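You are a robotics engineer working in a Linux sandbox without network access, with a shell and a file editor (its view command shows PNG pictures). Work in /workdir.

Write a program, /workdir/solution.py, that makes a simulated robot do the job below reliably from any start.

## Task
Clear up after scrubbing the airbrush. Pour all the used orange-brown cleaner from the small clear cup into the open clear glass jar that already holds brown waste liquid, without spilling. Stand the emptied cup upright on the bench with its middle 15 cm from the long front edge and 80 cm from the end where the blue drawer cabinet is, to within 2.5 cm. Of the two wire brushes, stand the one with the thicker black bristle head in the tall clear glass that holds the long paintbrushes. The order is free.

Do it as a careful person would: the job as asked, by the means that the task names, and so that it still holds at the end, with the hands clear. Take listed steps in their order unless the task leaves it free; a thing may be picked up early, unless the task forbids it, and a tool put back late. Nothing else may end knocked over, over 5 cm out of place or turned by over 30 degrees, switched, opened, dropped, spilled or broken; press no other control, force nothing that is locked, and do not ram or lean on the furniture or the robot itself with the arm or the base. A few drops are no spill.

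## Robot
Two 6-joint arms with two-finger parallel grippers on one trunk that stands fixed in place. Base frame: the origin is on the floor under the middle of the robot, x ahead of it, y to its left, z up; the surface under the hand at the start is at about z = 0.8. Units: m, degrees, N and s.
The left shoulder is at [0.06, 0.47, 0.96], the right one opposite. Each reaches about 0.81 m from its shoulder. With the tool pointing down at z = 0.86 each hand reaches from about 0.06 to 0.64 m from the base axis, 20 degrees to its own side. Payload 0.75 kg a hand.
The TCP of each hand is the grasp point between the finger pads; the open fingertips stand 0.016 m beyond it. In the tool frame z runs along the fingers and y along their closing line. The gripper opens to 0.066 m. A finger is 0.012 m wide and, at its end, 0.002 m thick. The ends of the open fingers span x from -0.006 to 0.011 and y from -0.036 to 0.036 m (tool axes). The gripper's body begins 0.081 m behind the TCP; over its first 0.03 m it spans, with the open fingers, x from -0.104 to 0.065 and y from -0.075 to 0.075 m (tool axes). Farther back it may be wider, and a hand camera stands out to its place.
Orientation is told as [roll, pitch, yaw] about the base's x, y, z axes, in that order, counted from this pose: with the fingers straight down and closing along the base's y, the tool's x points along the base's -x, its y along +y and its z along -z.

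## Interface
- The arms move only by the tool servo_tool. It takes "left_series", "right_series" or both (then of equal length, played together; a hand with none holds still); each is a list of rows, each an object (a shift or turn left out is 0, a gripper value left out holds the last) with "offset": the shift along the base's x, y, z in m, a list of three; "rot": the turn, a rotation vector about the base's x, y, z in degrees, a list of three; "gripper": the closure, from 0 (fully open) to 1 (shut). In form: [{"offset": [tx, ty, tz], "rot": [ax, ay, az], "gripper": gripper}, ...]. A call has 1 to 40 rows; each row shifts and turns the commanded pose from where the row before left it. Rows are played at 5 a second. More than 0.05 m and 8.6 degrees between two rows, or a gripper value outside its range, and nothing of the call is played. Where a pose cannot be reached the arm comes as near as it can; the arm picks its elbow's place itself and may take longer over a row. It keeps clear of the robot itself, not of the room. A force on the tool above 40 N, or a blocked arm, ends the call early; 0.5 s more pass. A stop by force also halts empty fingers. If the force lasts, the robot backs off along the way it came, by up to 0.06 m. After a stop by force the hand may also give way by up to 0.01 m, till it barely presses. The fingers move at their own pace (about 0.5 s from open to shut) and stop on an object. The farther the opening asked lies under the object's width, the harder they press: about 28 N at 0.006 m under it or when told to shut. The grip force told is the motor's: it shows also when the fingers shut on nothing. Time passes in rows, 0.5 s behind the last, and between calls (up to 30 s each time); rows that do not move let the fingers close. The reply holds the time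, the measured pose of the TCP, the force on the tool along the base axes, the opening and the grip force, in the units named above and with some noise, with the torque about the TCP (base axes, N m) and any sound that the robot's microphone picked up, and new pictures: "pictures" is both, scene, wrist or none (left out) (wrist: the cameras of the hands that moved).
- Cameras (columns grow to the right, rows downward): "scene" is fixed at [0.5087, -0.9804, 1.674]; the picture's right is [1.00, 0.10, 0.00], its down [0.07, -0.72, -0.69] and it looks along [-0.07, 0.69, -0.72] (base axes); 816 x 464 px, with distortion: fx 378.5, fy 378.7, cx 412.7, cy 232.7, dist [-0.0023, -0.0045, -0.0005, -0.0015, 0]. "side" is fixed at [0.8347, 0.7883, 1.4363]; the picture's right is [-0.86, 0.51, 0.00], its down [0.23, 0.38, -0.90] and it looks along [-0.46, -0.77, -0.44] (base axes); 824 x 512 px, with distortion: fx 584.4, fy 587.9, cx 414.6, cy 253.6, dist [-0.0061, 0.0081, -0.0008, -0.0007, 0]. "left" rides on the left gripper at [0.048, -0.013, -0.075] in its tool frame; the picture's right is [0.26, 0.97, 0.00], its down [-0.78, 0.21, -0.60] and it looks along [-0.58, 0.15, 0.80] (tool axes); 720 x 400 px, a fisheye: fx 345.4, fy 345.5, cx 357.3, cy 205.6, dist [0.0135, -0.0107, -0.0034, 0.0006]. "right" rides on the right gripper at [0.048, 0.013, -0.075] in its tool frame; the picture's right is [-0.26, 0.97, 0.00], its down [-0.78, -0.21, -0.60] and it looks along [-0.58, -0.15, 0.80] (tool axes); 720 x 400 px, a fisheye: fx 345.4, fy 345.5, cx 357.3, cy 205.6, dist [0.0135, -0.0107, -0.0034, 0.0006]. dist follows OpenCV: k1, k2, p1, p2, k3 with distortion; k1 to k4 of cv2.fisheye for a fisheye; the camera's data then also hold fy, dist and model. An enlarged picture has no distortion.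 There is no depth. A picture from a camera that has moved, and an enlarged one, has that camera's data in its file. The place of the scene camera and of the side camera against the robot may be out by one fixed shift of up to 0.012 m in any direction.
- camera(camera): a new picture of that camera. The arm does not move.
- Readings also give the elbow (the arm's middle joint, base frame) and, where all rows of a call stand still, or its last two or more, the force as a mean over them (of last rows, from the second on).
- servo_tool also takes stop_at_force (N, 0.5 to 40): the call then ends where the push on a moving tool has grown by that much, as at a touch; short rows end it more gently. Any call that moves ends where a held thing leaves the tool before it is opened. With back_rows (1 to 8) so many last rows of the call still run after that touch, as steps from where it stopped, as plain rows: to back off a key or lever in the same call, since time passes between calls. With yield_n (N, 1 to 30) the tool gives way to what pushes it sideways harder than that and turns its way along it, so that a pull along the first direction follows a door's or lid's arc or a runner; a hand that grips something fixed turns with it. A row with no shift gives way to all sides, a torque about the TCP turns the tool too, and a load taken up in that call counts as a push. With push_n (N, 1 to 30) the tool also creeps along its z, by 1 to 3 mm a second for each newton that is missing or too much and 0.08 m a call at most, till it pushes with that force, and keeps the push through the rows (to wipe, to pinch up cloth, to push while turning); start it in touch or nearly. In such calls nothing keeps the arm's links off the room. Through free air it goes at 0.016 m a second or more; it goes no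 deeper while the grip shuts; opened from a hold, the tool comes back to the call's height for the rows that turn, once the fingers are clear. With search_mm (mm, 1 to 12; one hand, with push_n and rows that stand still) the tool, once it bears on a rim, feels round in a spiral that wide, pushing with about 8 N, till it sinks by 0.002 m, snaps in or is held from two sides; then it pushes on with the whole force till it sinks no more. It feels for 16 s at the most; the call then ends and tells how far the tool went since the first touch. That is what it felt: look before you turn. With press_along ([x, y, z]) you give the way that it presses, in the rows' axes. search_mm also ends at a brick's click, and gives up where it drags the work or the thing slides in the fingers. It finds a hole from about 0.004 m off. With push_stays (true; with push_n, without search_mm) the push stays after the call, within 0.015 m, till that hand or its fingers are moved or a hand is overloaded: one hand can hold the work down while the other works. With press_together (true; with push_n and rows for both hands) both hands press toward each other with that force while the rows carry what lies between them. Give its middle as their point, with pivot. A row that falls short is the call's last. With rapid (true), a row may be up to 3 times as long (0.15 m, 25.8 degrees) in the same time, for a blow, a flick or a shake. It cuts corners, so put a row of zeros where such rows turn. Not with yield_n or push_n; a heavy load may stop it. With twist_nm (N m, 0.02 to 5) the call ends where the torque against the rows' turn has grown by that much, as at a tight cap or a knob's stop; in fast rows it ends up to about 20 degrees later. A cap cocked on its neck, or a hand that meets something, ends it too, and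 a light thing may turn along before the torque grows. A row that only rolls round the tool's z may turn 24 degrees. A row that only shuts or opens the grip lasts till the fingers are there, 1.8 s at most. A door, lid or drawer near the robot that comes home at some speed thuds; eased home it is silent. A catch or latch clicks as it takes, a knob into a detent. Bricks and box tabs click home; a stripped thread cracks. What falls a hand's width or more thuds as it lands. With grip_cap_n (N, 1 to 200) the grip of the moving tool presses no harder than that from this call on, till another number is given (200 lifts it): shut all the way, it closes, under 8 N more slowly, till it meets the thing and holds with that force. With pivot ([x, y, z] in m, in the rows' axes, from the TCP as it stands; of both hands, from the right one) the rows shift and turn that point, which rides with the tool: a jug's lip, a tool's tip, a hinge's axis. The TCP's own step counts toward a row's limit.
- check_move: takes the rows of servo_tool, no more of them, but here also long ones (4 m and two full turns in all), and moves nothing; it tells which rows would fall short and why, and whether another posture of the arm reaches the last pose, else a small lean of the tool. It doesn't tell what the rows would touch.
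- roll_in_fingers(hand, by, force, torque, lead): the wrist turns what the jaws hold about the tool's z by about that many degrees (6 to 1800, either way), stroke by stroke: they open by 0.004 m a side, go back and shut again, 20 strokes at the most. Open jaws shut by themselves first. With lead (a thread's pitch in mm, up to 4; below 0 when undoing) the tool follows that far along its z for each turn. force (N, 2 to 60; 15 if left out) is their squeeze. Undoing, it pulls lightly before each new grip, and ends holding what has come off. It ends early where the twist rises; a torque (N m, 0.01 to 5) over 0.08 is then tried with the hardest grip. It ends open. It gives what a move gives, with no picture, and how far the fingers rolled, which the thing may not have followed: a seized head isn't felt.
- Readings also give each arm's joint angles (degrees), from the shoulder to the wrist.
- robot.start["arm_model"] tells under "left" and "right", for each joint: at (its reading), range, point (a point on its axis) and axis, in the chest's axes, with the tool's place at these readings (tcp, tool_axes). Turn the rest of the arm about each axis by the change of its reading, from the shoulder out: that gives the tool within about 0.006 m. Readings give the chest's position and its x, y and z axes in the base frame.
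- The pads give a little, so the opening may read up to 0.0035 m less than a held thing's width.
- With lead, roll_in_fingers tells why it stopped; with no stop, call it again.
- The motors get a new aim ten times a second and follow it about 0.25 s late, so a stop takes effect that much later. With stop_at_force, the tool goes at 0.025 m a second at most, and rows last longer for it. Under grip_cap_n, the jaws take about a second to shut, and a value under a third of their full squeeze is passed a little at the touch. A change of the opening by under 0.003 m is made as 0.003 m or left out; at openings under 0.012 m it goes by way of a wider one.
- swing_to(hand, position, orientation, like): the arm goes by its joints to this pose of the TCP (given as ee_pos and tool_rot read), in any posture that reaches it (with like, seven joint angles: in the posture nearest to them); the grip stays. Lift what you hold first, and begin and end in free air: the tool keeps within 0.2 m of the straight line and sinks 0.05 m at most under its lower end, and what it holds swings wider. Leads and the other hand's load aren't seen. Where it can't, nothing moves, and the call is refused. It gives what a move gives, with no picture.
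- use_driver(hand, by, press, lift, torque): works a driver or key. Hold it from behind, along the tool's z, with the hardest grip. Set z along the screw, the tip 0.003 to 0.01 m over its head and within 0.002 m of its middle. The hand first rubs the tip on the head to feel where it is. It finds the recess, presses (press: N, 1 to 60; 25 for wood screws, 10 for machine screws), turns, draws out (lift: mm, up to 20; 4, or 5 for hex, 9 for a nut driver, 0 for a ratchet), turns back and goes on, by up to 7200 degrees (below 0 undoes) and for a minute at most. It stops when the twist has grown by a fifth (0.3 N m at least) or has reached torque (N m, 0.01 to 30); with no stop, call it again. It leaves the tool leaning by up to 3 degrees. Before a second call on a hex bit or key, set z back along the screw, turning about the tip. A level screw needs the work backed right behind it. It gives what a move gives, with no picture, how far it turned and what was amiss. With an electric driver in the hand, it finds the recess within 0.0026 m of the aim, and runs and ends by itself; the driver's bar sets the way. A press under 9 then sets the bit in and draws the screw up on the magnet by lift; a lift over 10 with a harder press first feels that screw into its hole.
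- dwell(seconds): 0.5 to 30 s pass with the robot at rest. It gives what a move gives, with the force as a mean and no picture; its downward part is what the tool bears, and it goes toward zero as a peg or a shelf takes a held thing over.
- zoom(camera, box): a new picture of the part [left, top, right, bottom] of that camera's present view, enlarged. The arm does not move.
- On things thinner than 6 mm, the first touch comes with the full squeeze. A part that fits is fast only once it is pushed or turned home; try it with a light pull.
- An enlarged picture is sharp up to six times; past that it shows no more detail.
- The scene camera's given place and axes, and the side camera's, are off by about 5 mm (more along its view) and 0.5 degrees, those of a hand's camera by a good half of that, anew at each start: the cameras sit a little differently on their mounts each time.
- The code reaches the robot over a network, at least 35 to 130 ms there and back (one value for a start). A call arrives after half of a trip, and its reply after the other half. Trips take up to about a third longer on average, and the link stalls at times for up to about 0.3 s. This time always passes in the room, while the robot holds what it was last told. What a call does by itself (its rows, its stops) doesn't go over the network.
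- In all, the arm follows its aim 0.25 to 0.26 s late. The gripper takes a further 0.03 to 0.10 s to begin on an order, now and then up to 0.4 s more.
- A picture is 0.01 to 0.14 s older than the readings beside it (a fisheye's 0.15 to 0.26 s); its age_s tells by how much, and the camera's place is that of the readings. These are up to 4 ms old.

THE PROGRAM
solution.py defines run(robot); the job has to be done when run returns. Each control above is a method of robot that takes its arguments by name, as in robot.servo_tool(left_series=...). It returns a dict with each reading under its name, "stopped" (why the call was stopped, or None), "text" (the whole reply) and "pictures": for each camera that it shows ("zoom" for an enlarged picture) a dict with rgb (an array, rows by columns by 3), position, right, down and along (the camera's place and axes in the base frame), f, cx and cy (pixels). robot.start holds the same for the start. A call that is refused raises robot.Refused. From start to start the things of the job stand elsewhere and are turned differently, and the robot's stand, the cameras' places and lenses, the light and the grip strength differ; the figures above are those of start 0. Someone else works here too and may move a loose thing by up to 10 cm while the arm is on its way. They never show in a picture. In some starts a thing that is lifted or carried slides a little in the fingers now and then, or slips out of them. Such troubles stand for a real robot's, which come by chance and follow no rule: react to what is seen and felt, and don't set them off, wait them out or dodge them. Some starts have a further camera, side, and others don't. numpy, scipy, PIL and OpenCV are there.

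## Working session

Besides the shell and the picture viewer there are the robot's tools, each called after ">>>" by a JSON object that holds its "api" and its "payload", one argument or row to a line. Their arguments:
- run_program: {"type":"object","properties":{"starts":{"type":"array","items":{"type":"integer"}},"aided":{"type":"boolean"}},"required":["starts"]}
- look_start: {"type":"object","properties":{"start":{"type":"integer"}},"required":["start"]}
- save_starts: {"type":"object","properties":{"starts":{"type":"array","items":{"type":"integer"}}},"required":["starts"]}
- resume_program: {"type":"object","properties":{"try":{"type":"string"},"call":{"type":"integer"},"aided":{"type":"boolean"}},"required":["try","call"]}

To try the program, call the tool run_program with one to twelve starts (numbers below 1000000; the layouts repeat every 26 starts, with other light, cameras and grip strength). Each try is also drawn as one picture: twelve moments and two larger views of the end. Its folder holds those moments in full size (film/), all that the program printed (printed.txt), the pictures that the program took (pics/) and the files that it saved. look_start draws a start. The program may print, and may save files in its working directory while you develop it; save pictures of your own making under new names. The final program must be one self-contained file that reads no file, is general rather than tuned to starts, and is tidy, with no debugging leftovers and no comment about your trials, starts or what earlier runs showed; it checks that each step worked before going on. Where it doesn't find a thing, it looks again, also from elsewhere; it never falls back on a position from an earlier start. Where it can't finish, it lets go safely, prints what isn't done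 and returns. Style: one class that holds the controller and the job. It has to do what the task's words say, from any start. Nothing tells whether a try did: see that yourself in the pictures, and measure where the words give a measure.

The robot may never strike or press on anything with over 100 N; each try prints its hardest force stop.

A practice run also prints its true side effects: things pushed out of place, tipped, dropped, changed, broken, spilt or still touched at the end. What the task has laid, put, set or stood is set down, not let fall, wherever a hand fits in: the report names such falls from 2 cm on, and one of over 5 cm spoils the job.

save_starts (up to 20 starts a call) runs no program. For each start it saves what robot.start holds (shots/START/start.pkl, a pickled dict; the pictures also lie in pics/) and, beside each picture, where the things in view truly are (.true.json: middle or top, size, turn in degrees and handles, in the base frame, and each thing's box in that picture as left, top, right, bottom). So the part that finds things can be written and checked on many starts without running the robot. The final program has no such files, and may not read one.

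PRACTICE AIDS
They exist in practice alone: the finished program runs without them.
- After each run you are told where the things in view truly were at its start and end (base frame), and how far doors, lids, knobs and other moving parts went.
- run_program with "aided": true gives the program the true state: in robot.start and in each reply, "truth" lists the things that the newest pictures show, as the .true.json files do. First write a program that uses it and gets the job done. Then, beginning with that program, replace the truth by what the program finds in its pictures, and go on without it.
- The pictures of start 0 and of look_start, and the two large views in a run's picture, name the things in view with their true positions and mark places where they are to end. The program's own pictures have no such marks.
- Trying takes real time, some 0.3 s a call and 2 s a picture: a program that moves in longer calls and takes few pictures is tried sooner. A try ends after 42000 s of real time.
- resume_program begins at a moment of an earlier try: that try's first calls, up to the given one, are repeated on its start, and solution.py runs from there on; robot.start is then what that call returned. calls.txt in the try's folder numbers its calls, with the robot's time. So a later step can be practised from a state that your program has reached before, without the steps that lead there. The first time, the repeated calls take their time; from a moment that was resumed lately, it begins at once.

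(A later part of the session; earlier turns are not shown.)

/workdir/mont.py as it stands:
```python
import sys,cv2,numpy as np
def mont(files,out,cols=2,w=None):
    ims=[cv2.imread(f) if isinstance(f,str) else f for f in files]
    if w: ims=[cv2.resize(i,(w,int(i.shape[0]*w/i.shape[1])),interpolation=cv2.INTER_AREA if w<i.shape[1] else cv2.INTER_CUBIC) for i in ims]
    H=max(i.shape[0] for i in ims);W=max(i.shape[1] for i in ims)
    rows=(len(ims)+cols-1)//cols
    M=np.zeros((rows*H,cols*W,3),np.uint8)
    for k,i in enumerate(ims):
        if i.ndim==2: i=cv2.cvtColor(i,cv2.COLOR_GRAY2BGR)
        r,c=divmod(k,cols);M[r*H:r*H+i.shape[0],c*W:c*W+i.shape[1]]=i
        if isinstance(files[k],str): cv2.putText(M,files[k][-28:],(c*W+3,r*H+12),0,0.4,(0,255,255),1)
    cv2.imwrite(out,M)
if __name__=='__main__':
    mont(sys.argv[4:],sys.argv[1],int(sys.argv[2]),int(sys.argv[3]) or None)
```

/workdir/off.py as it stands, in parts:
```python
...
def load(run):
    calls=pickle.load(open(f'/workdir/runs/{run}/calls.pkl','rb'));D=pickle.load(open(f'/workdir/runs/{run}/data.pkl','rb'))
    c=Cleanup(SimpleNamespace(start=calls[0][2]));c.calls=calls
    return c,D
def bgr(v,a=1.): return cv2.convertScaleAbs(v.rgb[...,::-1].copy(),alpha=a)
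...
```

```bash
cd /workdir && cat src/d_control.py
```

```text
class Cleanup:
    """The robot's controller and the job."""

    def __init__(self, robot):
        self.robot = robot
        self.reading = robot.start
        self.arms = {hand: self.read_arm(hand) for hand in HANDS}
        self.errors = {camera: np.zeros(len(HAND_DOUBT)) for camera in robot.start["pictures"]}
        self.fixed = [camera for camera in self.errors if camera not in HANDS]
        self.first = {camera: self.new_view(camera, picture) for camera, picture in robot.start["pictures"].items()}
        self.views, self.links, self.grains = [], [], []
        self.plane = self.bare = self.goal = None
        self.places, self.overview = {}, []
        self.paintbrushes, self.handle = circle(1, 0), None
        self.poured = False

    # ------------------------------------------------------------ readings

    def read_arm(self, hand):
        start = self.robot.start
        model, origin, chest = start["arm_model"][hand], start["chest position"], np.array(start["chest axes"])
        limits = np.radians(model["range"])[JOINTS] + [LIMIT_MARGIN, -LIMIT_MARGIN]
        limits[[2, 4], 0] = LEAST_ELBOW, LEAST_WRIST
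        return Record(zero=np.radians(model["at"])[JOINTS], limits=limits,
                      points=np.array(model["point"])[JOINTS] @ chest + origin,
                      axes=unit(np.array(model["axis"])[JOINTS] @ chest),
                      tcp=model["tcp"] @ chest + origin, rot=from_axes(model["tool_axes"] @ chest),
                      lag=np.zeros(6), drift=np.zeros(6), held=None, point=None, slant=None, load=np.zeros((0, 3)))

    def read_pose(self, hand):
        """The TCP's place and turn as they are read, and joint angles that agree with them."""
        place = np.array(self.reading[hand + "_ee_pos"])
        rot = Rotation.from_euler("xyz", self.reading[hand + "_tool_rot"], degrees=True).as_matrix() @ aim(0.0)
        q = np.radians(self.reading[hand + "_joint angles"])[JOINTS]
        near, near_rot, points, axes = forward(self.arms[hand], q)
        change = np.c_[np.cross(axes, near - points), 0.2 * np.array(axes)]
        miss = np.r_[place - near, 0.2 * to_vector(rot @ near_rot.T)]
        return place, rot, q + np.linalg.solve(change @ change.T + 1e-5 * np.eye(6), change @ miss)

    def offsets(self, hand):
        """What the joint readings are off by: always, and in the posture of the last look."""
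        return self.errors[hand][:6] + self.arms[hand].drift

    def joints(self, hand):
        return self.read_pose(hand)[2] + self.offsets(hand)

    def pose(self, hand, q=None):
        """The TCP's calibrated place and turn, now or at the given joint angles."""
        place, rot, _, _ = forward(self.arms[hand], self.joints(hand) if q is None else q)
        return place + self.errors[hand][12:], rot

    def solve(self, hand, place, rot):
        return inverse(self.arms[hand], place - self.errors[hand][12:], rot)

    def opening(self, hand):
        return self.reading[hand + "_width"]

    # ------------------------------------------------------------ motion

    def servo(self, hand, rows, **options):
        self.reading = self.robot.servo_tool(**{hand + "_series": rows}, **options)
        return self.reading["stopped"]

    def grip(self, hand, opening, force=200):
        closure = float(np.clip(1 - opening / FULL_OPENING, 0, 1))
        self.servo(hand, [{"gripper": closure}] * 8, grip_cap_n=force)

    def play(self, hand, q):
        """How far each joint trails its command before friction lets it move."""
        arm = self.arms[hand]
        reach = norm((forward(arm, q)[0] - arm.points[1])[:2])
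        return np.array([0.15, 0.25 + 1.3 * reach, 0.3, 0.15, 0.2, 0.15]) * DEG

    def follow(self, hand, path, chunk=12, **options):
        """Go through joint angles, one to a row; each chunk starts from the measured pose."""
        arm = self.arms[hand]
        before = self.joints(hand)
        for part in np.array_split(path, -(-len(path) // chunk)):
            q, lag = self.joints(hand), arm.lag
            aims = [q + lag]
            for goal in part + np.linspace(1, 0, len(part) + 1)[1:, None] ** 2 * (q - before):
                play = self.play(hand, goal)
                lag, q = np.clip(lag + 6 * (goal - q), -play, play), goal
                aims += list(self.sweep(hand, aims[-1], goal + lag, 0.045, 8 * DEG))
            places, rots, _, _ = forward(arm, np.array(aims) - self.offsets(hand))
            rows = [{"offset": shift.tolist(), "rot": (spin / DEG).tolist()}
                    for shift, spin in zip(np.diff(places, axis=0), to_vector(rots[1:] @ inv(rots[:-1])))]
            stopped = self.servo(hand, rows + [{}], **options)
            arm.lag, before = np.clip(aims[-1] - self.joints(hand), -play, play), part[-1]
            if stopped:
                return stopped
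        return None

    def sweep(self, hand, start, goal, step=0.035, swing=6.5 * DEG):
        """Evenly spaced joint angles from start to goal."""
        places, rots = self.pose(hand, np.linspace(start, goal, 9))
        pace = max(norm(np.diff(places, axis=0)).max() / step, norm(to_vector(rots[1:] @ inv(rots[:-1]))).max() / swing)
        return np.linspace(start, goal, int(8 * pace) + 2)[1:]

    def line(self, hand, place, rot, step=0.02, swing=5 * DEG, start=None):
        """Joint angles that take the TCP straight to a pose."""
        here, here_rot = self.pose(hand, start)
        spin = to_vector(rot @ here_rot.T)
        parts = np.linspace(0, 1, int(max(norm(place - here) / step, norm(spin) / swing)) + 2)[1:, None]
        return self.solve(hand, here + parts * (place - here), from_vector(parts * spin) @ here_rot)

    def go(self, hand, path, **options):
        if slack(self.arms[hand], path).min() < min(-LIMIT_MARGIN, slack(self.arms[hand], self.joints(hand))):
            raise RuntimeError(f"the {hand} arm cannot reach that far")
        stopped = self.follow(hand, path, **options)
        if stopped:
            raise RuntimeError(f"the {hand} arm {stopped}")

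    def move(self, hand, place, rot, step=0.02, within=None):
        """Go straight to a pose; with a tolerance, make up for what the soft joints fall short."""
        for _ in range(6 if within else 1):
            self.go(hand, self.line(hand, place, rot, step))
            if within and norm(self.pose(hand)[0] - place) < within:
                break

    def rise(self, hand, height, step=0.012):
        place, rot = self.pose(hand)
        path = self.line(hand, place + height * Z, rot, step)
        self.go(hand, path[:max(1, np.cumprod(slack(self.arms[hand], path) > -LIMIT_MARGIN).sum())])

    def body(self, hand, q, opening=None, load=None):
        """Points on the hand, its load and the underside of its forearm."""
        arm = self.arms[hand]
        place, rot, joints, _ = forward(arm, q)
        shape = np.vstack([hand_shape(self.opening(hand) if opening is None else opening),
                           arm.load if load is None else load])
        forearm = np.moveaxis(np.linspace(joints[2], joints[4], 12), 0, -2) - 0.03 * Z
        aside = 0.025 * unit(np.cross(Z, joints[4] - joints[2]))[..., None, :]
        return np.concatenate([place[..., None, :] + shape @ inv(rot), forearm - aside, forearm + aside], -2)

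    def clearance(self, hand, q, ignore=(), opening=None, load=None):
        """The gap between the arm and all on the bench; with the bench ignored, the fingers may touch it."""
        points = self.body(hand, q, opening, load)
        gap = points[..., 2] - BENCH - LOW_THINGS
        if "bench" in ignore:
            gap[norm(points - self.pose(hand, q)[0][..., None, :]) < 0.06] = 1
            gap += (LOW_THINGS + 0.01) * (self.room(points) > 0.005)
        for name, centre in self.places.items():
            if name not in ignore:
                local, (radius, height) = points - centre, OUTLINES[name]
                gap = np.minimum(gap, np.maximum(norm(local[..., :2]) - radius, local[..., 2] - height))
                if name == "glass":
                    gap = np.minimum(gap, paintbrush_gap(local, self.paintbrushes))
        return gap.min(-1)

    def room(self, points):
        """How far the bare wood reaches around these points."""
        step = self.plane[1, 0, 0] - self.plane[0, 0, 0]
        cells = np.clip(((points - self.plane[0, 0])[..., :2] / step).astype(int), 0, np.array(self.bare.shape) - 1)
        return self.bare[cells[..., 0], cells[..., 1]]

    def ways_out(self, hand, q):
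        """Paths from a posture: none, straight up or back, and on to a posture higher than all on the bench."""
        arm, (place, rot) = self.arms[hand], self.pose(hand, q)
        ways = [q[None]]
        for way, length in ((Z, 0.1), (-rot[:, 2], 0.1), (Z, 0.25), (Z - rot[:, 2], 0.14)):
            path = np.vstack([q, self.line(hand, place + length * way, rot, start=q)])
            while len(path) > 1 and not passable(arm, path, -LIMIT_MARGIN / 2):
                path = path[:-1]
            ways.append(path)
        for path in ways[:]:
            out = (self.pose(hand, path[-1])[0] - arm.points[1]) * [1, 1, 0]
            above = arm.points[1] * [1, 1, 0] + unit(out) * np.clip(norm(out), 0.25, 0.5) + (BENCH + 0.35) * Z
            high = self.solve(hand, above, aim(angle_about(Z, X, out), 20 * DEG))
            ways.append(np.vstack([path, self.sweep(hand, path[-1], np.r_[high[:5], path[-1, 5]])]))
        return ways

    def travel(self, hand, goal):
        """Go to a posture by the shortest of several ways that keeps clear."""
        start = self.joints(hand)
        wanted = min(0.035, self.clearance(hand, np.array([start, goal])).min() - 0.002)
        pairs = product(self.ways_out(hand, start), self.ways_out(hand, goal))
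        best = Record(gap=-1.0)
        for out, back in sorted(pairs, key=lambda pair: len(pair[0]) + len(pair[1])):
            across = self.sweep(hand, out[-1], back[-1], 0.03, 6 * DEG)
            path = np.vstack([out[1:], across, back[-2::-1]])
            gap = self.clearance(hand, path).min()
            if gap > best.gap + 0.001:
                best = Record(gap=gap, path=path)
            if gap >= wanted:
                break
        if best.gap < min(0.006, wanted):
            raise RuntimeError(f"there is no clear way for the {hand} arm")
        self.arms[hand].drift = np.zeros(6)
        self.go(hand, self.eased(hand, np.vstack([start, best.path])))

    def eased(self, hand, path):
        """The same path in shorter steps where it comes near something."""
        gap = self.clearance(hand, path)
        pace = np.clip(np.minimum(gap[1:], gap[:-1]) / 0.04, 0.3, 1)
        return np.vstack([self.sweep(hand, a, b, 0.036 * share, 7 * DEG * share)
                          for a, b, share in zip(path, path[1:], pace)])

    def level_way(self, hand, place, rot):
        """The lowest clear path that takes a held thing round the shoulder to a pose without tipping it."""
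        arm, start = self.arms[hand], self.joints(hand)
        ends, rots = map(np.array, zip(self.pose(hand), (place, rot)))
        out = (ends - arm.points[1]) * [1, 1, 0]
        bearings = angle_about(Z, X, out)
        headings = bearings + angle_about(Z, np.cross(Z, out), rots[:, :, 1])
        slopes = turn(Z, -headings) @ rots
        wanted = min(0.02, self.clearance(hand, np.array([start, self.solve(hand, place, rot)])).min() - 0.003)
        parts = np.linspace(0, 1, int(max(norm(out[1] - out[0]) / 0.015, np.ptp(headings) / (4 * DEG))) + 3)
        rots = turn(Z, np.interp(parts, [0, 1], headings)) @ from_vector(
            parts[:, None] * to_vector(slopes[1] @ slopes[0].T)) @ slopes[0]
        for height, bulge in zip(*combinations(np.arange(0.04, 0.34, 0.04), [0, -0.05, 0.05, -0.1])):
            reach = np.interp(parts, [0, 1], norm(out)) + bulge * np.sin(np.pi * parts)
            places = arm.points[1] + reach[:, None] * (turn(Z, np.interp(parts, [0, 1], bearings)) @ X)
            places[:, 2] = np.interp(parts, [0, 1], np.maximum(ends[:, 2], BENCH + height))
            across = self.solve(hand, places, rots)
            path = np.vstack([self.line(hand, places[0], rots[0], 0.015), across[1:],
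                              self.line(hand, place, rot, 0.015, start=across[-1])])
            if passable(arm, path, -LIMIT_MARGIN) and self.clearance(hand, path).min() >= wanted:
                return path
        return None

    def carry(self, hand, *poses):
        """Carry a thing to the first of these poses that has a level way; return which it was."""
        for number, pose in enumerate(poses):
            path = self.level_way(hand, *pose)
            if path is not None:
                self.go(hand, path, chunk=18)
                return number
        raise RuntimeError(f"there is no clear way to carry the {self.arms[hand].held}")

    def watch(self, hand, target, stand=None):
        """Point a hand's camera at a target, from above a stand or else from the hand's parking place."""
        arm = self.arms[hand]
        out = 0.24 * X if stand is None else (stand - arm.points[1]) * [1, 1, 0]
        reach, roll = combinations(np.linspace(0.22, np.clip(norm(out), 0.22, 0.6), 6), HEADINGS[::2])
        places = arm.points[1] * [1, 1, 0] + reach[:, None] * unit(out) + (BENCH + 0.33) * Z
        sights = unit(target - places)
        rots = aim(angle_about(Z, X, sights), np.arccos(-sights[:, 2])) @ turn(Z, roll) @ turn(Y, SIGHT)
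        q = self.solve(hand, places, rots)
        self.travel(hand, q[choose(f"the {hand} hand finds no place to look from",
                                   10 * reach - 0.1 * norm(q - self.joints(hand)) - 0.2 * np.abs(q[:, 3]),
                                   slack(arm, q) > 0, self.clearance(hand, q) > 0.03)])

    def park(self, hand, target=None):
        """Draw a hand back in front of its shoulder, facing the middle of the bench or a target."""
        arm = self.arms[hand]
        if arm.held == "cup":
            place = np.r_[arm.points[1, :2] + [0.3, 0], BENCH + 0.17]
            self.carry(hand, *[(place, aim(heading * DEG, arm.slant)) for heading in (60, -60, 100, -100)])
        else:
            self.watch(hand, np.array([0.45, 0.0, BENCH]) if target is None else target)

    # ------------------------------------------------------------ cameras and calibration

    def new_view(self, camera, picture):
        view = Record(camera=camera, rgb=picture["rgb"], dist=picture.get("dist"),
                      fisheye=picture.get("model") == "fisheye", centre=np.array([picture["cx"], picture["cy"]]),
                      focal=np.array([picture["f"], picture.get("fy", picture["f"])]),
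                      offset=np.array(picture["position"]), q=None, free=None, error=np.zeros(6),
                      axes=from_axes([picture["right"], picture["down"], picture["along"]]))
        if camera in HANDS:
            place, rot, view.q = self.read_pose(camera)
            view.offset, view.axes = (view.offset - place) @ rot, rot.T @ view.axes
            view.error += self.arms[camera].drift
        self.place_view(view)
        if camera in HANDS:
            view.free = self.beside_fingers(view)
        return view

    def place_view(self, view):
        """Set a picture's calibrated pose; return how it turns and shifts with each error."""
        error = self.errors[view.camera]
        mount = error[6:12]
        place, rot, points, axes = np.zeros(3), np.eye(3), np.zeros((6, 3)), np.zeros((6, 3))
        if view.q is not None:
            place, rot, points, axes = forward(self.arms[view.camera], view.q + error[:6] + view.error)
        view.place = place + rot @ (view.offset + mount[3:]) + error[12:]
        view.rot = rot @ from_vector(mount[:3]) @ view.axes
        by_joints = np.c_[axes, np.cross(axes, view.place - points)].T
        return np.c_[by_joints, np.kron(np.eye(2), rot), np.eye(6)[:, 3:], by_joints]

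    def beside_fingers(self, view):
        """The part of a hand's picture that its fingers leave free."""
        place, rot = self.pose(view.camera)
        shape = hand_shape(self.opening(view.camera) + 1e-4)
        shape = shape[shape[:, 2] > -0.062]
        outline = np.zeros(view.rgb.shape[:2], np.uint8)
        for side in (-1, 1):
            finger = shape[shape[:, 1] * side > 0, None] + 0.008 * np.r_[np.eye(3), -np.eye(3)]
            pixels = project(view, place + finger.reshape(-1, 3) @ rot.T)
            cv2.fillConvexPoly(outline, cv2.convexHull(pixels.astype(np.int32)), 1)
        grey = morph(~wooden(view.rgb) & (view.rgb.max(-1) < 130), cv2.MORPH_OPEN, 2)
        return (~morph(grey & (outline > 0), cv2.MORPH_DILATE, 3)).astype(np.uint8)

    def picture(self, camera):
        return self.new_view(camera, self.robot.camera(camera=camera)["pictures"][camera])

    def outlook(self, camera):
        """A camera's present pose and lens, without a new picture."""
        view = Record(**vars(self.first[camera]))
        if camera in HANDS:
            view.q, view.error = self.read_pose(camera)[2], self.arms[camera].drift
        self.place_view(view)
        return view

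    def close_ups(self, cameras, points):
        """Enlarged pictures of these points from those of the cameras that have them in view."""
        views = []
        for camera in cameras:
            whole = self.outlook(camera)
            pixels = project(whole, points)
            if in_picture(whole, pixels).mean() > 0.4:
                size = np.array(whole.rgb.shape[1::-1])
                frame = np.r_[np.maximum(pixels.min(0) - 12, 0), np.minimum(pixels.max(0) + 12, size)]
                reply = self.robot.zoom(camera=camera, box=[int(edge) for edge in frame])
                views.append(self.new_view(camera, reply["pictures"]["zoom"]))
        return views

    def adjust(self, rounds):
        """Fit the errors of joints and mounts so that all pictures agree on the bench's grain."""
        errors = list(self.errors.values()) + [view.error for view in self.views]
        doubt = np.concatenate([HAND_DOUBT if camera in HANDS else FIXED_DOUBT for camera in self.errors]
                               + [POSTURE_DOUBT] * len(self.views))
        slots = np.split(np.arange(len(doubt)), np.cumsum([len(error) for error in errors])[:-1])
        slot = {id(error): numbers for error, numbers in zip(errors, slots)}
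        for _ in range(rounds):
            effect = {id(view): self.place_view(view) for view in self.views}
            stiffness, pull = np.diag(doubt ** -2), -np.concatenate(errors) / doubt ** 2
            for (one, rays), (other, other_rays) in self.links:
                (spots, change), (other_spots, other_change) = bench_hits(one, rays), bench_hits(other, other_rays)
                miss = spots - other_spots
                weight = 1 / np.hypot(0.0015, norm(miss) * min(1.5, 0.001 / np.median(norm(miss))))
                change = np.concatenate([change @ effect[id(one)], -other_change @ effect[id(other)]], -1)
                change = (change * weight[:, None, None]).reshape(miss.size, -1)
                numbers = np.concatenate([slot[id(error)] for view in (one, other)
                                          for error in (self.errors[view.camera], view.error)])
                np.add.at(stiffness, np.ix_(numbers, numbers), change.T @ change)
                np.add.at(pull, numbers, -change.T @ (miss * weight[:, None]).ravel())
            step = np.linalg.solve(stiffness, pull)
            for error, numbers in zip(errors, slots):
                error += step[numbers]
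        for view in self.views:
            self.place_view(view)

    def link(self, new, known, plane, reach, most):
        """Tie a picture to those that share most of the bench with it; return how many it was tied to."""
        shared = sorted(known, key=lambda other: -(other.mask[::4, ::4] * new.mask[::4, ::4]).sum())
        links = [match_grain(new, other, plane, reach) for other in shared[:most]]
        links = [link for link in links if link]
        self.links += links
        return len(links)

    def calibrate(self, views):
        self.views = list(views)
        for step, reach in ((0.0025, 0.09), (0.0015, 0.012)):
            self.plane, self.links = grid((0.12, -1.1), (0.82, 0.8), step), []
            self.grains = [grain(view, self.plane) for view in views]
            for count, new in enumerate(self.grains):
                self.link(new, self.grains[:count], self.plane, reach, 6)
            self.adjust(6)
        tied = {id(view): view.camera for link in self.links for view, _ in link}
        return all(list(tied.values()).count(hand) >= 3 for hand in HANDS)

    def look(self, hand):
        """A hand's picture, which also refines the calibration for this posture."""
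        self.reading = self.robot.dwell(seconds=0.5)
        view = self.picture(hand)
        if self.link(grain(view, self.plane), self.grains, self.plane, 0.012, 3):
            self.views.append(view)
            self.adjust(3)
        return view

    def survey(self):
        """Picture the bench from above in varied postures and calibrate on these pictures."""
        views = [self.first[hand] for hand in HANDS]
        for hand in HANDS:
            shoulder = self.arms[hand].points[1]
            inward = -np.sign(shoulder[1])
            for ahead, aside, height, heading, tilt in SURVEY:
                place = np.r_[shoulder[:2] + [ahead, inward * aside], BENCH + height]
                self.travel(hand, self.solve(hand, place, aim(inward * heading * DEG, tilt * DEG)))
                self.reading = self.robot.dwell(seconds=0.5)
                views.append(self.picture(hand))
            self.park(hand)
            self.reading = self.robot.dwell(seconds=0.5)
            views.append(self.picture(hand))
        views = [self.picture(camera) for camera in self.fixed] + views
        if not self.calibrate(views):
            raise RuntimeError("the cameras could not be calibrated on the bench")
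        return views
```

```bash
cd /workdir && cat src/f_job.py
```

```text
    # ------------------------------------------------------------ taking and leaving

    def holder(self, name):
        """The hand that still holds a thing, going by its opening, or None."""
        for hand, arm in self.arms.items():
            if arm.held == name:
                if GRIPS[name].least < self.opening(hand) < GRIPS[name].most:
                    return hand
                arm.held, arm.load = None, np.zeros((0, 3))
                self.places[name] = np.r_[self.pose(hand)[0][:2], BENCH]
        return None

    def insist(self, name):
        if not self.holder(name):
            raise RuntimeError(f"the {name} is not in the hand")

    def seize(self, hand, name, shape):
        """Shut the fingers on a thing, given as points in the room, and lift it a little."""
        arm = self.arms[hand]
        self.grip(hand, 0, GRIPS[name].force)
        place, rot = self.pose(hand)
        arm.held, arm.load = name, (shape - place) @ rot
        self.insist(name)
        del self.places[name]
        self.rise(hand, 0.045, 0.008)
        self.insist(name)

    def release(self, hand, spot):
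        arm = self.arms[hand]
        self.grip(hand, GRIPS[arm.held].ready, GRIPS[arm.held].force)
        self.places[arm.held] = spot
        arm.held, arm.load = None, np.zeros((0, 3))

    # ------------------------------------------------------------ the brush

    def brush_grip(self, head, rot, final):
        """The TCP's place with the fingertips on the bench beside the head; beside its tip for the final grip."""
        tips = apply(rot[..., None, :, :], FINGERTIP + box((-0.006, 0.006), (-0.005, 0.005), (0, 0), 1))
        pinch = rot @ (FINGERTIP - HEAD_RADIUS * Z - 0.008 * final * X)
        return head - pinch * [1, 1, 0] - tips[..., 2:].min(-2) * Z

    def brush_postures(self, hand, head, rot, final):
        """Joint angles for these grips on a lying brush, and their clearance; none where out of reach."""
        place = self.brush_grip(head, rot, final)
        q = np.stack([self.solve(hand, stop, rot) for stop in (place + 0.045 * Z, place, stand_off(place, rot, 0.01),
                                                               stand_off(place, rot, 0.06))], 1)
        fits = passable(self.arms[hand], q)
        gap = np.full(len(q), -1.0)
        for part in np.array_split(np.flatnonzero(fits), fits.sum() // 200 + 1):
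            gap[part] = self.clearance(hand, q[part], ["bench"], 0.04, np.zeros((0, 3))).min(-1)
        return q[:, 1], gap

    def glass_gap(self, points):
        """How far points are from the glass's wall and from the paintbrushes in it."""
        local = points - self.places["glass"]
        wall = np.hypot(norm(local[..., :2]) - GLASS_RADIUS, np.maximum(local[..., 2] - GLASS_HEIGHT, 0)) - 0.0015
        return np.minimum(wall, paintbrush_gap(local, self.paintbrushes))

    def way_in(self, hand, head, slant):
        """The path that lowers a brush, held like this, deepest into the glass, and its cost; or None."""
        arm, mouth = self.arms[hand], self.places["glass"] + GLASS_HEIGHT * Z
        free = -unit(self.paintbrushes.mean(0))
        brush = brush_shape(head, X @ aim(0.0, slant))
        shape = np.vstack([hand_shape(GRIPS["brush"].ready), brush])
        heading, slope, lean = combinations(angle_about(Z, X, free) + np.arange(-70, 71, 10) * DEG,
                                            np.array([-22, -11, 0, 8, 14, 20, 25]) * DEG, np.array([-12, 0, 12]) * DEG)
        rots = aim(heading, slant - np.pi / 2 + slope, lean)
        spots = mouth + box((-0.012, 0.012), (-0.012, 0.012), (0, 0), 0.0041)

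        def options(anchor, heights):
            k, spot, height = combinations(range(len(rots)), range(len(spots)), heights)
            place = spots[spot] + height[:, None] * Z - rots[k] @ anchor
            q = self.solve(hand, place, rots[k])
            keep = slack(arm, q) > 0
            gap = np.ones(len(q))
            for part in np.array_split(shape[np.argsort(-shape[:, 2])], 16):
                k, place, q = k[keep], place[keep], q[keep]
                gap = np.minimum(gap[keep], self.glass_gap(place[:, None] + part @ inv(rots[k])).min(-1))
                foot = place + rots[k] @ brush[-1] - mouth
                keep = (gap > 0.004) & (norm(foot[:, :2]) < GLASS_RADIUS - 0.006)
            return place[keep], rots[k[keep]], q[keep], gap[keep], foot[keep]

        above, above_rot, above_q, above_gap, above_foot = options(brush[9], [0.05])
        outside = self.solve(hand, above + 0.06 * free + 0.005 * Z, above_rot)
        for side in turn(Z, np.radians([70, -70])) @ free:
            outside = np.where(slack(arm, outside)[:, None] > 0, outside, self.solve(hand, above + 0.05 * side, above_rot))
        entry_cost = norm(above_foot[:, :2] - 0.005 * free[:2]) - 2 * np.minimum(above_gap, 0.012)
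        entry_cost[slack(arm, outside) < 0] = np.inf
        if not np.isfinite(entry_cost).any():
            return None
        inside, rot, q, gap, foot = options(FINGERTIP, [-0.018, -0.015, -0.012, -0.009, -0.005, 0.002, 0.015])
        cost = foot[:, 2] - 1.5 * np.minimum(gap, 0.006)
        for k in np.argsort(cost)[np.unique((np.linspace(0, 1, 150, endpoint=False) ** 3 * len(cost)).astype(int))[:len(cost)]]:
            j = np.argmin(entry_cost + 0.02 * norm(above_q - q[k]))
            over = np.vstack([outside[j], self.line(hand, above[j], above_rot[j], 0.008, start=outside[j])])
            down = self.line(hand, inside[k], rot[k], 0.005, start=above_q[j])
            path = np.vstack([over, down])
            if (passable(arm, path) and self.clearance(hand, path[::3], ["glass"], load=brush).min() > 0.01
                    and self.glass_gap(self.body(hand, path, GRIPS["brush"].ready, brush)).min() > 0.0035):
                return Record(cost=cost[k] + 0.2 * entry_cost[j], over=over, down=down)
        return None

    def inserter(self):
        """The hand that can lower the brush deeper into the glass."""
        slant = GRIPS["brush"].slant
        rot = aim(0.0, slant)
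        head = (HEAD_RADIUS * Z - self.brush_grip(np.zeros(3), rot, True)) @ rot
        ways = [self.way_in(hand, head, slant) for hand in HANDS]
        return HANDS[choose("neither hand can get into the glass", [-way.cost if way else 0 for way in ways],
                            [way is not None for way in ways])]

    def plan_brush_grip(self, inserter):
        """The inserting hand's slanted grip if the brush lies right for it, else any hand's grip."""
        head, heading = self.places["brush"], angle_about(Z, X, self.handle)
        rot = aim(np.array([heading]), GRIPS["brush"].slant)
        if self.brush_postures(inserter, head, rot, True)[1][0] > 0.008:
            return Record(hand=inserter, rot=rot[0], final=True)
        flip, skew, tilt, lean = np.radians(combinations([0, 180], range(-36, 37, 12), range(-36, 46, 9), range(-24, 25, 6)))
        rot = aim(heading + flip + skew, tilt, lean)
        gap = np.concatenate([self.brush_postures(hand, head, rot, False)[1] for hand in HANDS])
        awkward = np.tile(0.12 * lean ** 2 + 0.03 * skew ** 2 + 0.002 * np.abs(tilt) + 0.0003 * flip, 2)
        hand, k = divmod(choose("the brush lies where no hand gets at it", np.minimum(gap, 0.02) - awkward,
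                                gap > 0.004), len(rot))
        return Record(hand=HANDS[hand], rot=rot[k], final=False)

    def take_brush(self, inserter):
        """Pick the brush up by its head; tell whether this is the grip that takes it into the glass."""
        grip = self.plan_brush_grip(inserter)
        hand, rot = grip.hand, grip.rot
        place = self.brush_grip(self.places["brush"], rot, grip.final)
        self.make_way(hand, self.places["brush"])
        self.grip(hand, 0.04)
        self.travel(hand, self.solve(hand, stand_off(place, rot, 0.06), rot))
        self.look(hand)
        for distance in (0.06, 0.01):
            self.move(hand, stand_off(place, rot, distance), rot, 0.008, 0.004)
            handle = self.handle
            self.confirm("brush", [hand])
            rot = turn(Z, angle_about(Z, handle, self.handle)) @ rot
            place = self.brush_grip(self.places["brush"], rot, grip.final)
        self.grip(hand, 0.018 + HEAD_LENGTH * abs(self.handle @ rot[:, 1]))
        self.move(hand, stand_off(place, rot, 0), rot, 0.004, 0.0015)
        self.move(hand, place - 0.002 * Z, rot, 0.002)
        head, handle = self.places["brush"] + HEAD_RADIUS * Z, unit(np.cross(Z, rot[:, 1]))
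        self.arms[hand].point, self.arms[hand].slant = (head - place) @ rot, GRIPS["brush"].slant
        self.seize(hand, "brush", brush_shape(head, handle * np.sign(handle @ self.handle)))
        return grip.final

    def lay_brush(self, inserter):
        """Lay the held brush on bare wood, turned so that the inserting hand can take it at a slant."""
        hand = self.holder("brush")
        arm, (here, rot) = self.arms[hand], self.pose(hand)
        spots = self.plane[::20, ::20].reshape(-1, 3)
        spots = spots[(self.room(spots) > 0.04) & (norm(spots - here) < 0.35)]
        spot, heading = combinations(range(len(spots)), HEADINGS[::2])
        head, handle = spots[spot], turn(Z, heading) @ X
        rots = turn(Z, heading - angle_about(Z, X, rot @ (arm.load[-1] - arm.load[0]))) @ rot
        q, gap = self.brush_postures(hand, head, rots, False)
        slanted, slanted_gap = self.brush_postures(inserter, head, aim(heading, GRIPS["brush"].slant), True)
        ease = np.minimum(slack(arm, q), slack(self.arms[inserter], slanted))
        merit = (np.minimum(gap, 0.02) + 2 * np.clip(slanted_gap, -0.02, 0.02) + 0.05 * np.clip(ease, 0, 0.3)
                 + 0.2 * np.minimum(self.room(head), 0.07) - 0.02 * norm(head - here) - 0.002 * norm(q - self.joints(hand)))
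        k = choose("there is no room to lay the brush down", merit, gap > 0.008, self.room(head + 0.08 * handle) > 0.02)
        place = self.pose(hand, q[k])[0]
        self.travel(hand, self.solve(hand, place + 0.045 * Z, rots[k]))
        self.move(hand, place + 0.012 * Z, rots[k], 0.008, 0.002)
        self.move(hand, place + 0.001 * Z, rots[k], 0.002)
        self.release(hand, head[k])
        self.handle = handle[k]
        self.rise(hand, 0.06)
        self.grip(hand, FULL_OPENING)
        self.confirm("brush", [hand])

    def stand_brush(self):
        if not self.holder("brush"):
            inserter = self.inserter()
            for _ in range(3):
                if self.take_brush(inserter):
                    break
                self.lay_brush(inserter)
            self.insist("brush")
        hand = self.holder("brush")
        arm = self.arms[hand]
        self.make_way(hand, self.places["glass"] + GLASS_HEIGHT * Z)
        for _ in range(2):
            way = self.way_in(hand, arm.point, arm.slant)
            if not way:
                raise RuntimeError("there is no clear way into the glass")
            self.travel(hand, way.over[0])
            if _ == 0:
                self.confirm("glass")
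                self.see_brush_in_hand(hand)
        self.go(hand, way.over)
        self.confirm("glass")
        self.see_brush_in_hand(hand)
        self.go(hand, way.down[:-4], chunk=7)
        for q in way.down[[-5, -1]]:
            self.move(hand, *self.pose(hand, q), 0.003, 0.002)
        self.insist("brush")
        self.release(hand, self.places["glass"])
        self.go(hand, np.vstack([way.over, way.down])[-2::-1])
        self.grip(hand, FULL_OPENING)
        self.see_brush_in_glass(hand)

    # ------------------------------------------------------------ the cup

    def cup_pose(self, hand, foot, point, slant):
        """The best pose of the TCP for a cup that stands at foot, with its rim's middle at point of the tool."""
        arm, rot = self.arms[hand], aim(HEADINGS, slant)
        place = foot + CUP_HEIGHT * Z - rot @ point
        q = np.stack([self.solve(hand, place + height * Z, rot) for height in (0, 0.03, 0.06)], 1)
        gap = self.clearance(hand, q[:, 0], ["bench", "cup"], GRIPS["cup"].ready)
        k = choose("the hand finds no room at the cup", np.minimum(gap, 0.025) - 0.005 * np.abs(q[:, 0, 5])
                   + 0.05 * np.minimum(slack(arm, q).min(-1), 0.15), passable(arm, q), gap > 0)
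        return place[k], rot[k]

    def take_cup(self):
        """Pick the cup up by its rim, unless it is held already; return the hand."""
        if self.holder("cup"):
            return self.holder("cup")
        hand, slant = self.nearer_hands(self.places["jar"])[0], GRIPS["cup"].slant
        self.make_way(hand, self.places["cup"])
        place, rot = self.cup_pose(hand, self.places["cup"], CUP_RIM, slant)
        self.travel(hand, self.solve(hand, stand_off(place, rot, 0.08), rot))
        self.look(hand)
        self.confirm("cup")
        self.grip(hand, GRIPS["cup"].ready)
        self.move(hand, stand_off(place, rot, 0.02), rot, 0.01, 0.003)
        self.confirm("cup", [hand])
        foot = self.places["cup"]
        place = foot + CUP_HEIGHT * Z - rot @ CUP_RIM
        self.move(hand, place + 0.018 * Z, rot, 0.006, 0.002)
        self.move(hand, place, rot, 0.004, 0.0015)
        self.arms[hand].point, self.arms[hand].slant = CUP_RIM, slant
        self.seize(hand, "cup", foot + np.vstack([circle(0.014, 0, 8), circle(CUP_RADIUS, CUP_HEIGHT, 8)]))
        self.see_cup_in_hand(hand)
        return hand

    def pouring_path(self, hand):
        """Joint angles that tip the held cup about its lip over the middle of the jar."""
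        arm = self.arms[hand]
        tip = np.r_[np.arange(0, 20, 2.5), np.arange(20, 85, 1.5), np.arange(86, 121, 3)] * DEG
        ahead = (turn(Z, HEADINGS) @ X)[:, None]
        height = JAR_HEIGHT + np.interp(tip / DEG, [0, 20, 40, 75], [0.04, 0.037, 0.03, 0.014])
        lip = self.places["jar"] + height[:, None] * Z
        rim = lip + CUP_RADIUS * (np.sin(tip)[:, None] * Z - np.cos(tip)[:, None] * ahead)
        rot = aim(HEADINGS[:, None], arm.slant - tip)
        q = self.solve(hand, rim - rot @ arm.point, rot)
        gap = self.clearance(hand, q[:, ::4], ["jar", "bench"]).min(-1)
        merit = np.minimum(gap, 0.03) + 0.1 * np.minimum(slack(arm, q).min(-1), 0.25) - 0.004 * norm(q[:, 0] - self.joints(hand))
        return q[choose("there is no room to pour", merit, passable(arm, q), gap > 0)]

    def empty_cup(self):
        hand = self.take_cup()
        self.make_way(hand, self.places["jar"])
        place, rot = self.pose(hand, self.pouring_path(hand)[0])
        self.carry(hand, (place + 0.015 * Z, rot))
        self.see_cup_in_hand(hand)
        self.confirm("jar")
        path = self.pouring_path(hand)
        self.move(hand, *self.pose(hand, path[0]), 0.005, 0.002)
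        self.go(hand, path[1:9])
        self.confirm("jar")
        self.go(hand, path[9:], chunk=16)
        self.reading = self.robot.dwell(seconds=3)
        self.see_cup_in_hand(hand)
        self.poured = True
        self.go(hand, path[-2::-2], chunk=18)
        self.rise(hand, 0.015)

    def stand_cup(self):
        hand = self.take_cup()
        arm = self.arms[hand]
        place, rot = self.cup_pose(hand, self.goal, arm.point, arm.slant)
        self.carry(hand, (place + 0.045 * Z, rot))
        self.move(hand, place + 0.015 * Z, rot, 0.008, 0.003)
        self.look(hand)
        self.see_cup_in_hand(hand)
        rot = aim(angle_about(Z, Y, rot[:, 1]), arm.slant)
        place = self.goal + CUP_HEIGHT * Z - rot @ arm.point
        self.move(hand, place + 0.008 * Z, rot, 0.004, 0.002)
        self.move(hand, place - 0.001 * Z, rot, 0.002)
        self.release(hand, self.goal)
        self.rise(hand, 0.06, 0.008)
        self.grip(hand, FULL_OPENING)
        self.watch(hand, self.goal, self.goal - 0.1 * X)
        self.confirm("cup")

    def nearer_hands(self, point):
        return sorted(HANDS, key=lambda hand: norm(self.arms[hand].points[1] - point))

    def make_way(self, hand, target):
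        """Park the other hand with its camera on the place where this one is to work."""
        self.park(HANDS[1 - HANDS.index(hand)], target)
```

```bash
cd /workdir && cat dev0.py exp6.py off.py t10.py ed.py fake.py
```

```text
import pickle, time, sys, traceback
np.set_printoptions(precision=4, suppress=True, linewidth=200)
LOG = open('log.txt', 'w')
def log(*a): print(*a, file=LOG, flush=True)
class Spy:
    def __init__(s, r): s.r = r; s.start = r.start; s.Refused = r.Refused; s.calls = [('start', {}, r.start)]; s.t = 0
    def __getattr__(s, n):
        def f(**k):
            r = getattr(s.r, n)(**k); s.calls.append((n, k, r)); s.t = r.get('time', s.t)
            if r.get('stopped'): log('   STOP call', len(s.calls) - 1, r['stopped'])
            for l in r['text'].split('\n'):
                if n in ('servo_tool', 'dwell') and not l.startswith(('left', 'right', 'chest', 'time', 'stopped')): log('   TEXT call', len(s.calls) - 1, l[:200])
            return r
        return f
    def truth(s, name):
        for n, k, r in s.calls[::-1]:
            for x in r.get('truth') or []:
                if x['name'] == name: return x
def show(c, h, tag):
    p, R = c.pose(h); r = c.reading
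    log(f'{tag} call {len(c.robot.calls)-1} t {r["time"]}', p, 'q', np.round(c.joints(h) / DEG), 'F', r[h + '_wrist_force'], 'w', r[h + '_width'], r[h + '_finger_force'])
def errs(c):
    for h in HANDS: log('  err', h, np.round(c.errors[h][:9] / DEG, 1), np.round(c.errors[h][9:] * 1e3, 1))
def run(robot):
    spy = Spy(robot); t = time.time()
    try: trial(Cleanup(spy), spy)
    except Exception: log(traceback.format_exc()); print(traceback.format_exc()[-400:])
    finally:
        log('real', time.time() - t, 'cpu', time.process_time()); pickle.dump(spy.calls, open('calls.pkl', 'wb'))
NAMES = {'cup': 'small plastic cup', 'jar': 'waste jar', 'glass': 'tall glass', 'brush': 'big cleaning brush'}
cube = lambda p, s: p + box((-s, s), (-s, s), (-s, s), 1)
DATA = []
def keep(c, tag, views, **k):
    DATA.append(dict(tag=tag, views=views, truth={n: c.robot.truth(t) for n, t in NAMES.items()}, poses={h: c.pose(h) for h in HANDS}, call=len(c.robot.calls) - 1, **k))
    n = tag.split()[1] if ' ' in tag else None
    if n in NAMES: t = c.robot.truth(NAMES[n]); log(tag, 'call', len(c.robot.calls) - 1, t['centre'], t['yaw'], t['tilt'], t['foot_top_z'])
def true_place(c, name):
    t = c.robot.truth(NAMES[name]); p = np.r_[t['centre'][:2], BENCH]
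    if name == 'brush':
        d = turn(Z, (t['yaw'] - 90) * DEG) @ X; c.handle = d if c.handle is None or d @ c.handle > 0 else -d; p = p - .0355 * c.handle
    if name == 'glass': c.paintbrushes = turn(Z, (t['yaw'] + np.array([18, 49, 97, 134])[:, None] + [-5, 5]).ravel() * DEG) @ X
    return p
def confirm(c, name, cameras=None):
    h = {'cup': .016, 'jar': .05, 'glass': .1, 'brush': 0}[name]; s = {'cup': .03, 'jar': .055, 'glass': .1, 'brush': .07}[name]
    r = .05 if name == 'glass' else s
    keep(c, 'confirm ' + name, c.close_ups(list(c.errors), c.places[name] + box((-r, r), (-r, r), (0, 2 * h), .03)))
    old, c.places[name] = c.places[name], true_place(c, name)
    if norm(old - c.places[name]) > .015: raise RuntimeError(f'{name} moved {c.places[name] - old}')
def cup_in(c, h):
    c.insist('cup'); p, R = c.pose(h); keep(c, 'hand cup', c.close_ups([h], cube(p - .01 * R @ aim(0., 42 * DEG)[2], .028)), hand=h); log('   in tool', (c.robot.truth(NAMES['cup'])['centre'] - p) @ R, c.opening(h))
def brush_in(c, h):
    c.insist('brush'); p, R = c.pose(h); keep(c, 'hand brush', c.close_ups(list(c.errors), cube(p + R @ c.arms[h].load[8], .05)), hand=h, point=c.arms[h].point); log('   in tool', (c.robot.truth(NAMES['brush'])['centre'] - p) @ R, c.arms[h].load[7], c.opening(h))
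def in_glass(c, h):
    g = c.places['glass']; keep(c, 'after brush', c.close_ups(list(c.errors), g + box((-.05, .05), (-.05, .05), (0, .2), .03)))
    for d in (.07 * X, -.07 * X): c.watch(h, g + .1 * Z, g + d); keep(c, 'top brush', c.close_ups([h], g + box((-.04, .04), (-.04, .04), (0, .16), .03)))
Cleanup.confirm, Cleanup.see_cup_in_hand, Cleanup.see_brush_in_hand, Cleanup.see_brush_in_glass = confirm, cup_in, brush_in, in_glass
_rel = Cleanup.release
def rel(c, h, spot):
    n = c.arms[h].held; show(c, h, 'release'); keep(c, 'release ' + n, c.close_ups(c.fixed, cube(c.pose(h)[0] - .02 * Z, .05))); _rel(c, h, spot)
Cleanup.release = rel
def trial(c, spy):
  try:
    keep(c, 'survey', c.survey()); errs(c)
    for n in NAMES: c.places[n] = true_place(c, n)
    top = np.array(spy.truth('front bench strip')['top']); c.goal = top + .01 * X
    P = c.plane - top + [.38, -.15, .8]; m = (P[..., 0] > .24) & (P[..., 0] < .545) & (P[..., 1] > -.95) & (P[..., 1] < .65)
    for n in ('jar', 'glass'): m &= norm(c.plane - c.places[n]) > .036
    c.bare = cv2.distanceTransform(m.astype(np.uint8), cv2.DIST_L2, 3) * .0015
    for n in NAMES: c.confirm(n)
    for f in (c.stand_brush, c.empty_cup, c.stand_cup):
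        for k in range(3):
            try: f(); break
            except RuntimeError as e:
                m = f'TROUBLE {e} ' + '/'.join(x.name for x in traceback.extract_tb(e.__traceback__)[1:]); log(m); print(m[:200])
                for h in HANDS:
                    n = c.arms[h].held
                    if n and not c.holder(n):
                        c.grip(h, .04); c.rise(h, .05); c.park(h); keep(c, 'lost ' + n, [c.picture(x) for x in c.errors]); c.places[n] = true_place(c, n)
    for h in HANDS: c.park(h)
  finally:
    errs(c); pickle.dump(DATA, open('data.pkl', 'wb')); spy.calls = [(n, k, {a: b for a, b in r.items() if a != 'pictures' or n == 'start'}) for n, k, r in spy.calls]
from fake import *
from mont import mont
import time
def load(run):
    calls=pickle.load(open(f'/workdir/runs/{run}/calls.pkl','rb'));D=pickle.load(open(f'/workdir/runs/{run}/data.pkl','rb'))
    c=Cleanup(SimpleNamespace(start=calls[0][2]));c.calls=calls
    return c,D
def bgr(v,a=1.): return cv2.convertScaleAbs(v.rgb[...,::-1].copy(),alpha=a)
def dots(im,v,P,col=(0,255,0),r=1):
    for u in project(v,P.reshape(-1,3)):
        if abs(u).max()<5000: cv2.circle(im,(int(round(u[0])),int(round(u[1]))),r,col,-1)
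    return im
def report(c):
    ix={id(v):f'{v.camera[:2]}{i}' for i,v in enumerate(c.views)};o=[]
    for (a,ra),(b,rb) in c.links: o.append(f'{ix[id(a)]}-{ix[id(b)]}:{len(ra)}:{np.median(norm(bench_hits(a,ra)[0]-bench_hits(b,rb)[0]))*1e3:.1f}')
    print(' '.join(o))
    for v in c.views:
        if v.q is not None: print(ix[id(v)],(v.q/DEG).round(),(v.error[:3]/DEG).round(2),(v.error[3:]*1e3).round(1))
def errs(c):
    for h in HANDS: print('  err', h, np.round(c.errors[h][:9] / DEG, 1), np.round(c.errors[h][9:] * 1e3, 1))
import json
def allviews(c,run):
    fs=[f for f in sorted(glob.glob(f'/workdir/runs/{run}/pics/*.png')) if '/000_' not in f];V=[];last={h:np.zeros(6) for h in HANDS};ext={h:c.read_pose(h)[2] for h in HANDS}
    for i,(n,k,r) in enumerate(c.calls):
        if n in('servo_tool','dwell'):
            c.reading=r
            for h in HANDS:
                q=c.read_pose(h)[2];last[h]=np.clip(last[h]+(q-ext[h])/DEG,-1,1);ext[h]=q
        elif n in('camera','zoom'):
            f=fs.pop(0);p=json.load(open(f[:-3]+'json'));p['rgb']=cv2.imread(f)[...,::-1].copy();v=c.new_view(k['camera'],p);v.n=n;v.call=i;v.reading=c.reading;v.last=last.get(v.camera);V.append(v)
    return V
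from off import *
import sys
for run in sys.argv[1:]:
    c,D=load(run);V=allviews(c,run);W=V[14:16]+[c.first[h] for h in HANDS]+V[:14];c.calibrate(W);errs(c);T=D[0]['truth']
    for v in V: c.place_view(v)
    c.found={}
    for n in PROFILES:
        t=time.time();G=grid((.22,-.55),(.78,.4),.005).reshape(-1,3);a,b=outline_fit(W,PROFILES[n],G,.002,count=6);S=a.sum(0)/(b.sum(0)+1);o='';best=(0,)
        for k in peaks(G,S,.03,4):
            g=around(G[k],.005,.001);a,b=outline_fit(W,PROFILES[n],g,.0008);s=a.sum(0)/(b.sum(0)+1);j=s.argmax();best=max(best,(s[j],tuple(g[j])))
            o+=f' | {((g[j]-T[n]["centre"])[:2]*1e3).round()} {S[k]:.2f} {s[j]:.2f}'
        print(run[4:],n,o,round(time.time()-t,1));c.found[n]=np.array(best[1])
    for d in D: d['views']=[v for v in V if d['call']-len(d['views'])<v.call<=d['call']] if d['tag']!='survey' else W
    c.calls=c.grains=c.links=None;pickle.dump((c,D),open(f'runs/{run}/off.pkl','wb'))
def sub(p,a,b):
    p='/workdir/src/'+p;s=open(p).read();assert s.count(a)==1,(s.count(a),a);open(p,'w').write(s.replace(a,b))
def span(p,a,b,new):
    p='/workdir/src/'+p;s=open(p).read();assert s.count(a)==1,(s.count(a),a);i=s.index(a);j=s.index(b,i+1) if b else len(s);open(p,'w').write(s[:i]+new+s[j:])
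import pickle,glob,numpy as np
from types import SimpleNamespace
exec(''.join(open(f).read() for f in sorted(glob.glob('/workdir/src/*.py'))))
np.set_printoptions(precision=4, suppress=True, linewidth=200)
def shot(s): return Cleanup(SimpleNamespace(start=pickle.load(open(f'/workdir/shots/{s}/start.pkl','rb'))))
```

```bash
cd /workdir && cat > t11.py <<'E'
from off import *
def ld(s): return pickle.load(open(f'runs/008_start{s}/off.pkl','rb'))
if __name__=='__main__':
    c,D=ld(20)
    print([(i,d['tag'],[v.camera[:2] for v in d['views']]) for i,d in enumerate(D)])
    mont([bgr(v) for v in D[0]['views']],'v/a.png',3,660)
E
python3 t11.py; python3 - <<'E'
import resource
exec(open('/workdir/sim.py').read().split("if __name__")[0]) if "if __name__" in open('/workdir/sim.py').read() else print(open('/workdir/sim.py').read())
E
```

```text
[(0, 'survey', ['sc', 'si', 'ri', 'le', 'ri', 'ri', 'ri', 'ri', 'ri', 'ri', 'ri', 'le', 'le', 'le', 'le', 'le', 'le', 'le']), (1, 'confirm cup', ['sc', 'ri', 'le', 'si']), (2, 'confirm jar', ['sc', 'ri', 'le', 'si']), (3, 'confirm glass', ['sc', 'ri', 'le', 'si']), (4, 'confirm brush', ['sc', 'ri', 'le', 'si']), (5, 'confirm brush', ['sc', 'ri', 'le', 'si']), (6, 'confirm brush', ['sc', 'ri', 'le', 'si']), (7, 'release brush', ['sc', 'si']), (8, 'confirm brush', ['sc', 'ri', 'le', 'si']), (9, 'confirm brush', ['sc', 'ri', 'le', 'si']), (10, 'confirm brush', ['sc', 'ri', 'le', 'si']), (11, 'confirm glass', ['sc', 'ri', 'le', 'si']), (12, 'hand brush', ['sc', 'ri', 'le', 'si']), (13, 'confirm glass', ['sc', 'ri', 'le', 'si']), (14, 'hand brush', ['sc', 'ri', 'le', 'si']), (15, 'release brush', ['sc', 'si']), (16, 'after brush', ['sc', 'ri', 'le', 'si']), (17, 'top brush', ['le']), (18, 'top brush', ['le']), (19, 'confirm cup', ['sc', 'ri',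 'le', 'si']), (20, 'confirm cup', ['sc', 'ri', 'le', 'si']), (21, 'hand cup', ['ri']), (22, 'hand cup', ['ri']), (23, 'confirm jar', ['sc', 'le', 'si']), (24, 'confirm jar', ['sc', 'ri', 'le', 'si']), (25, 'hand cup', ['ri']), (26, 'hand cup', ['ri']), (27, 'release cup', ['sc', 'si']), (28, 'confirm cup', ['sc', 'ri', 'le', 'si'])]
```

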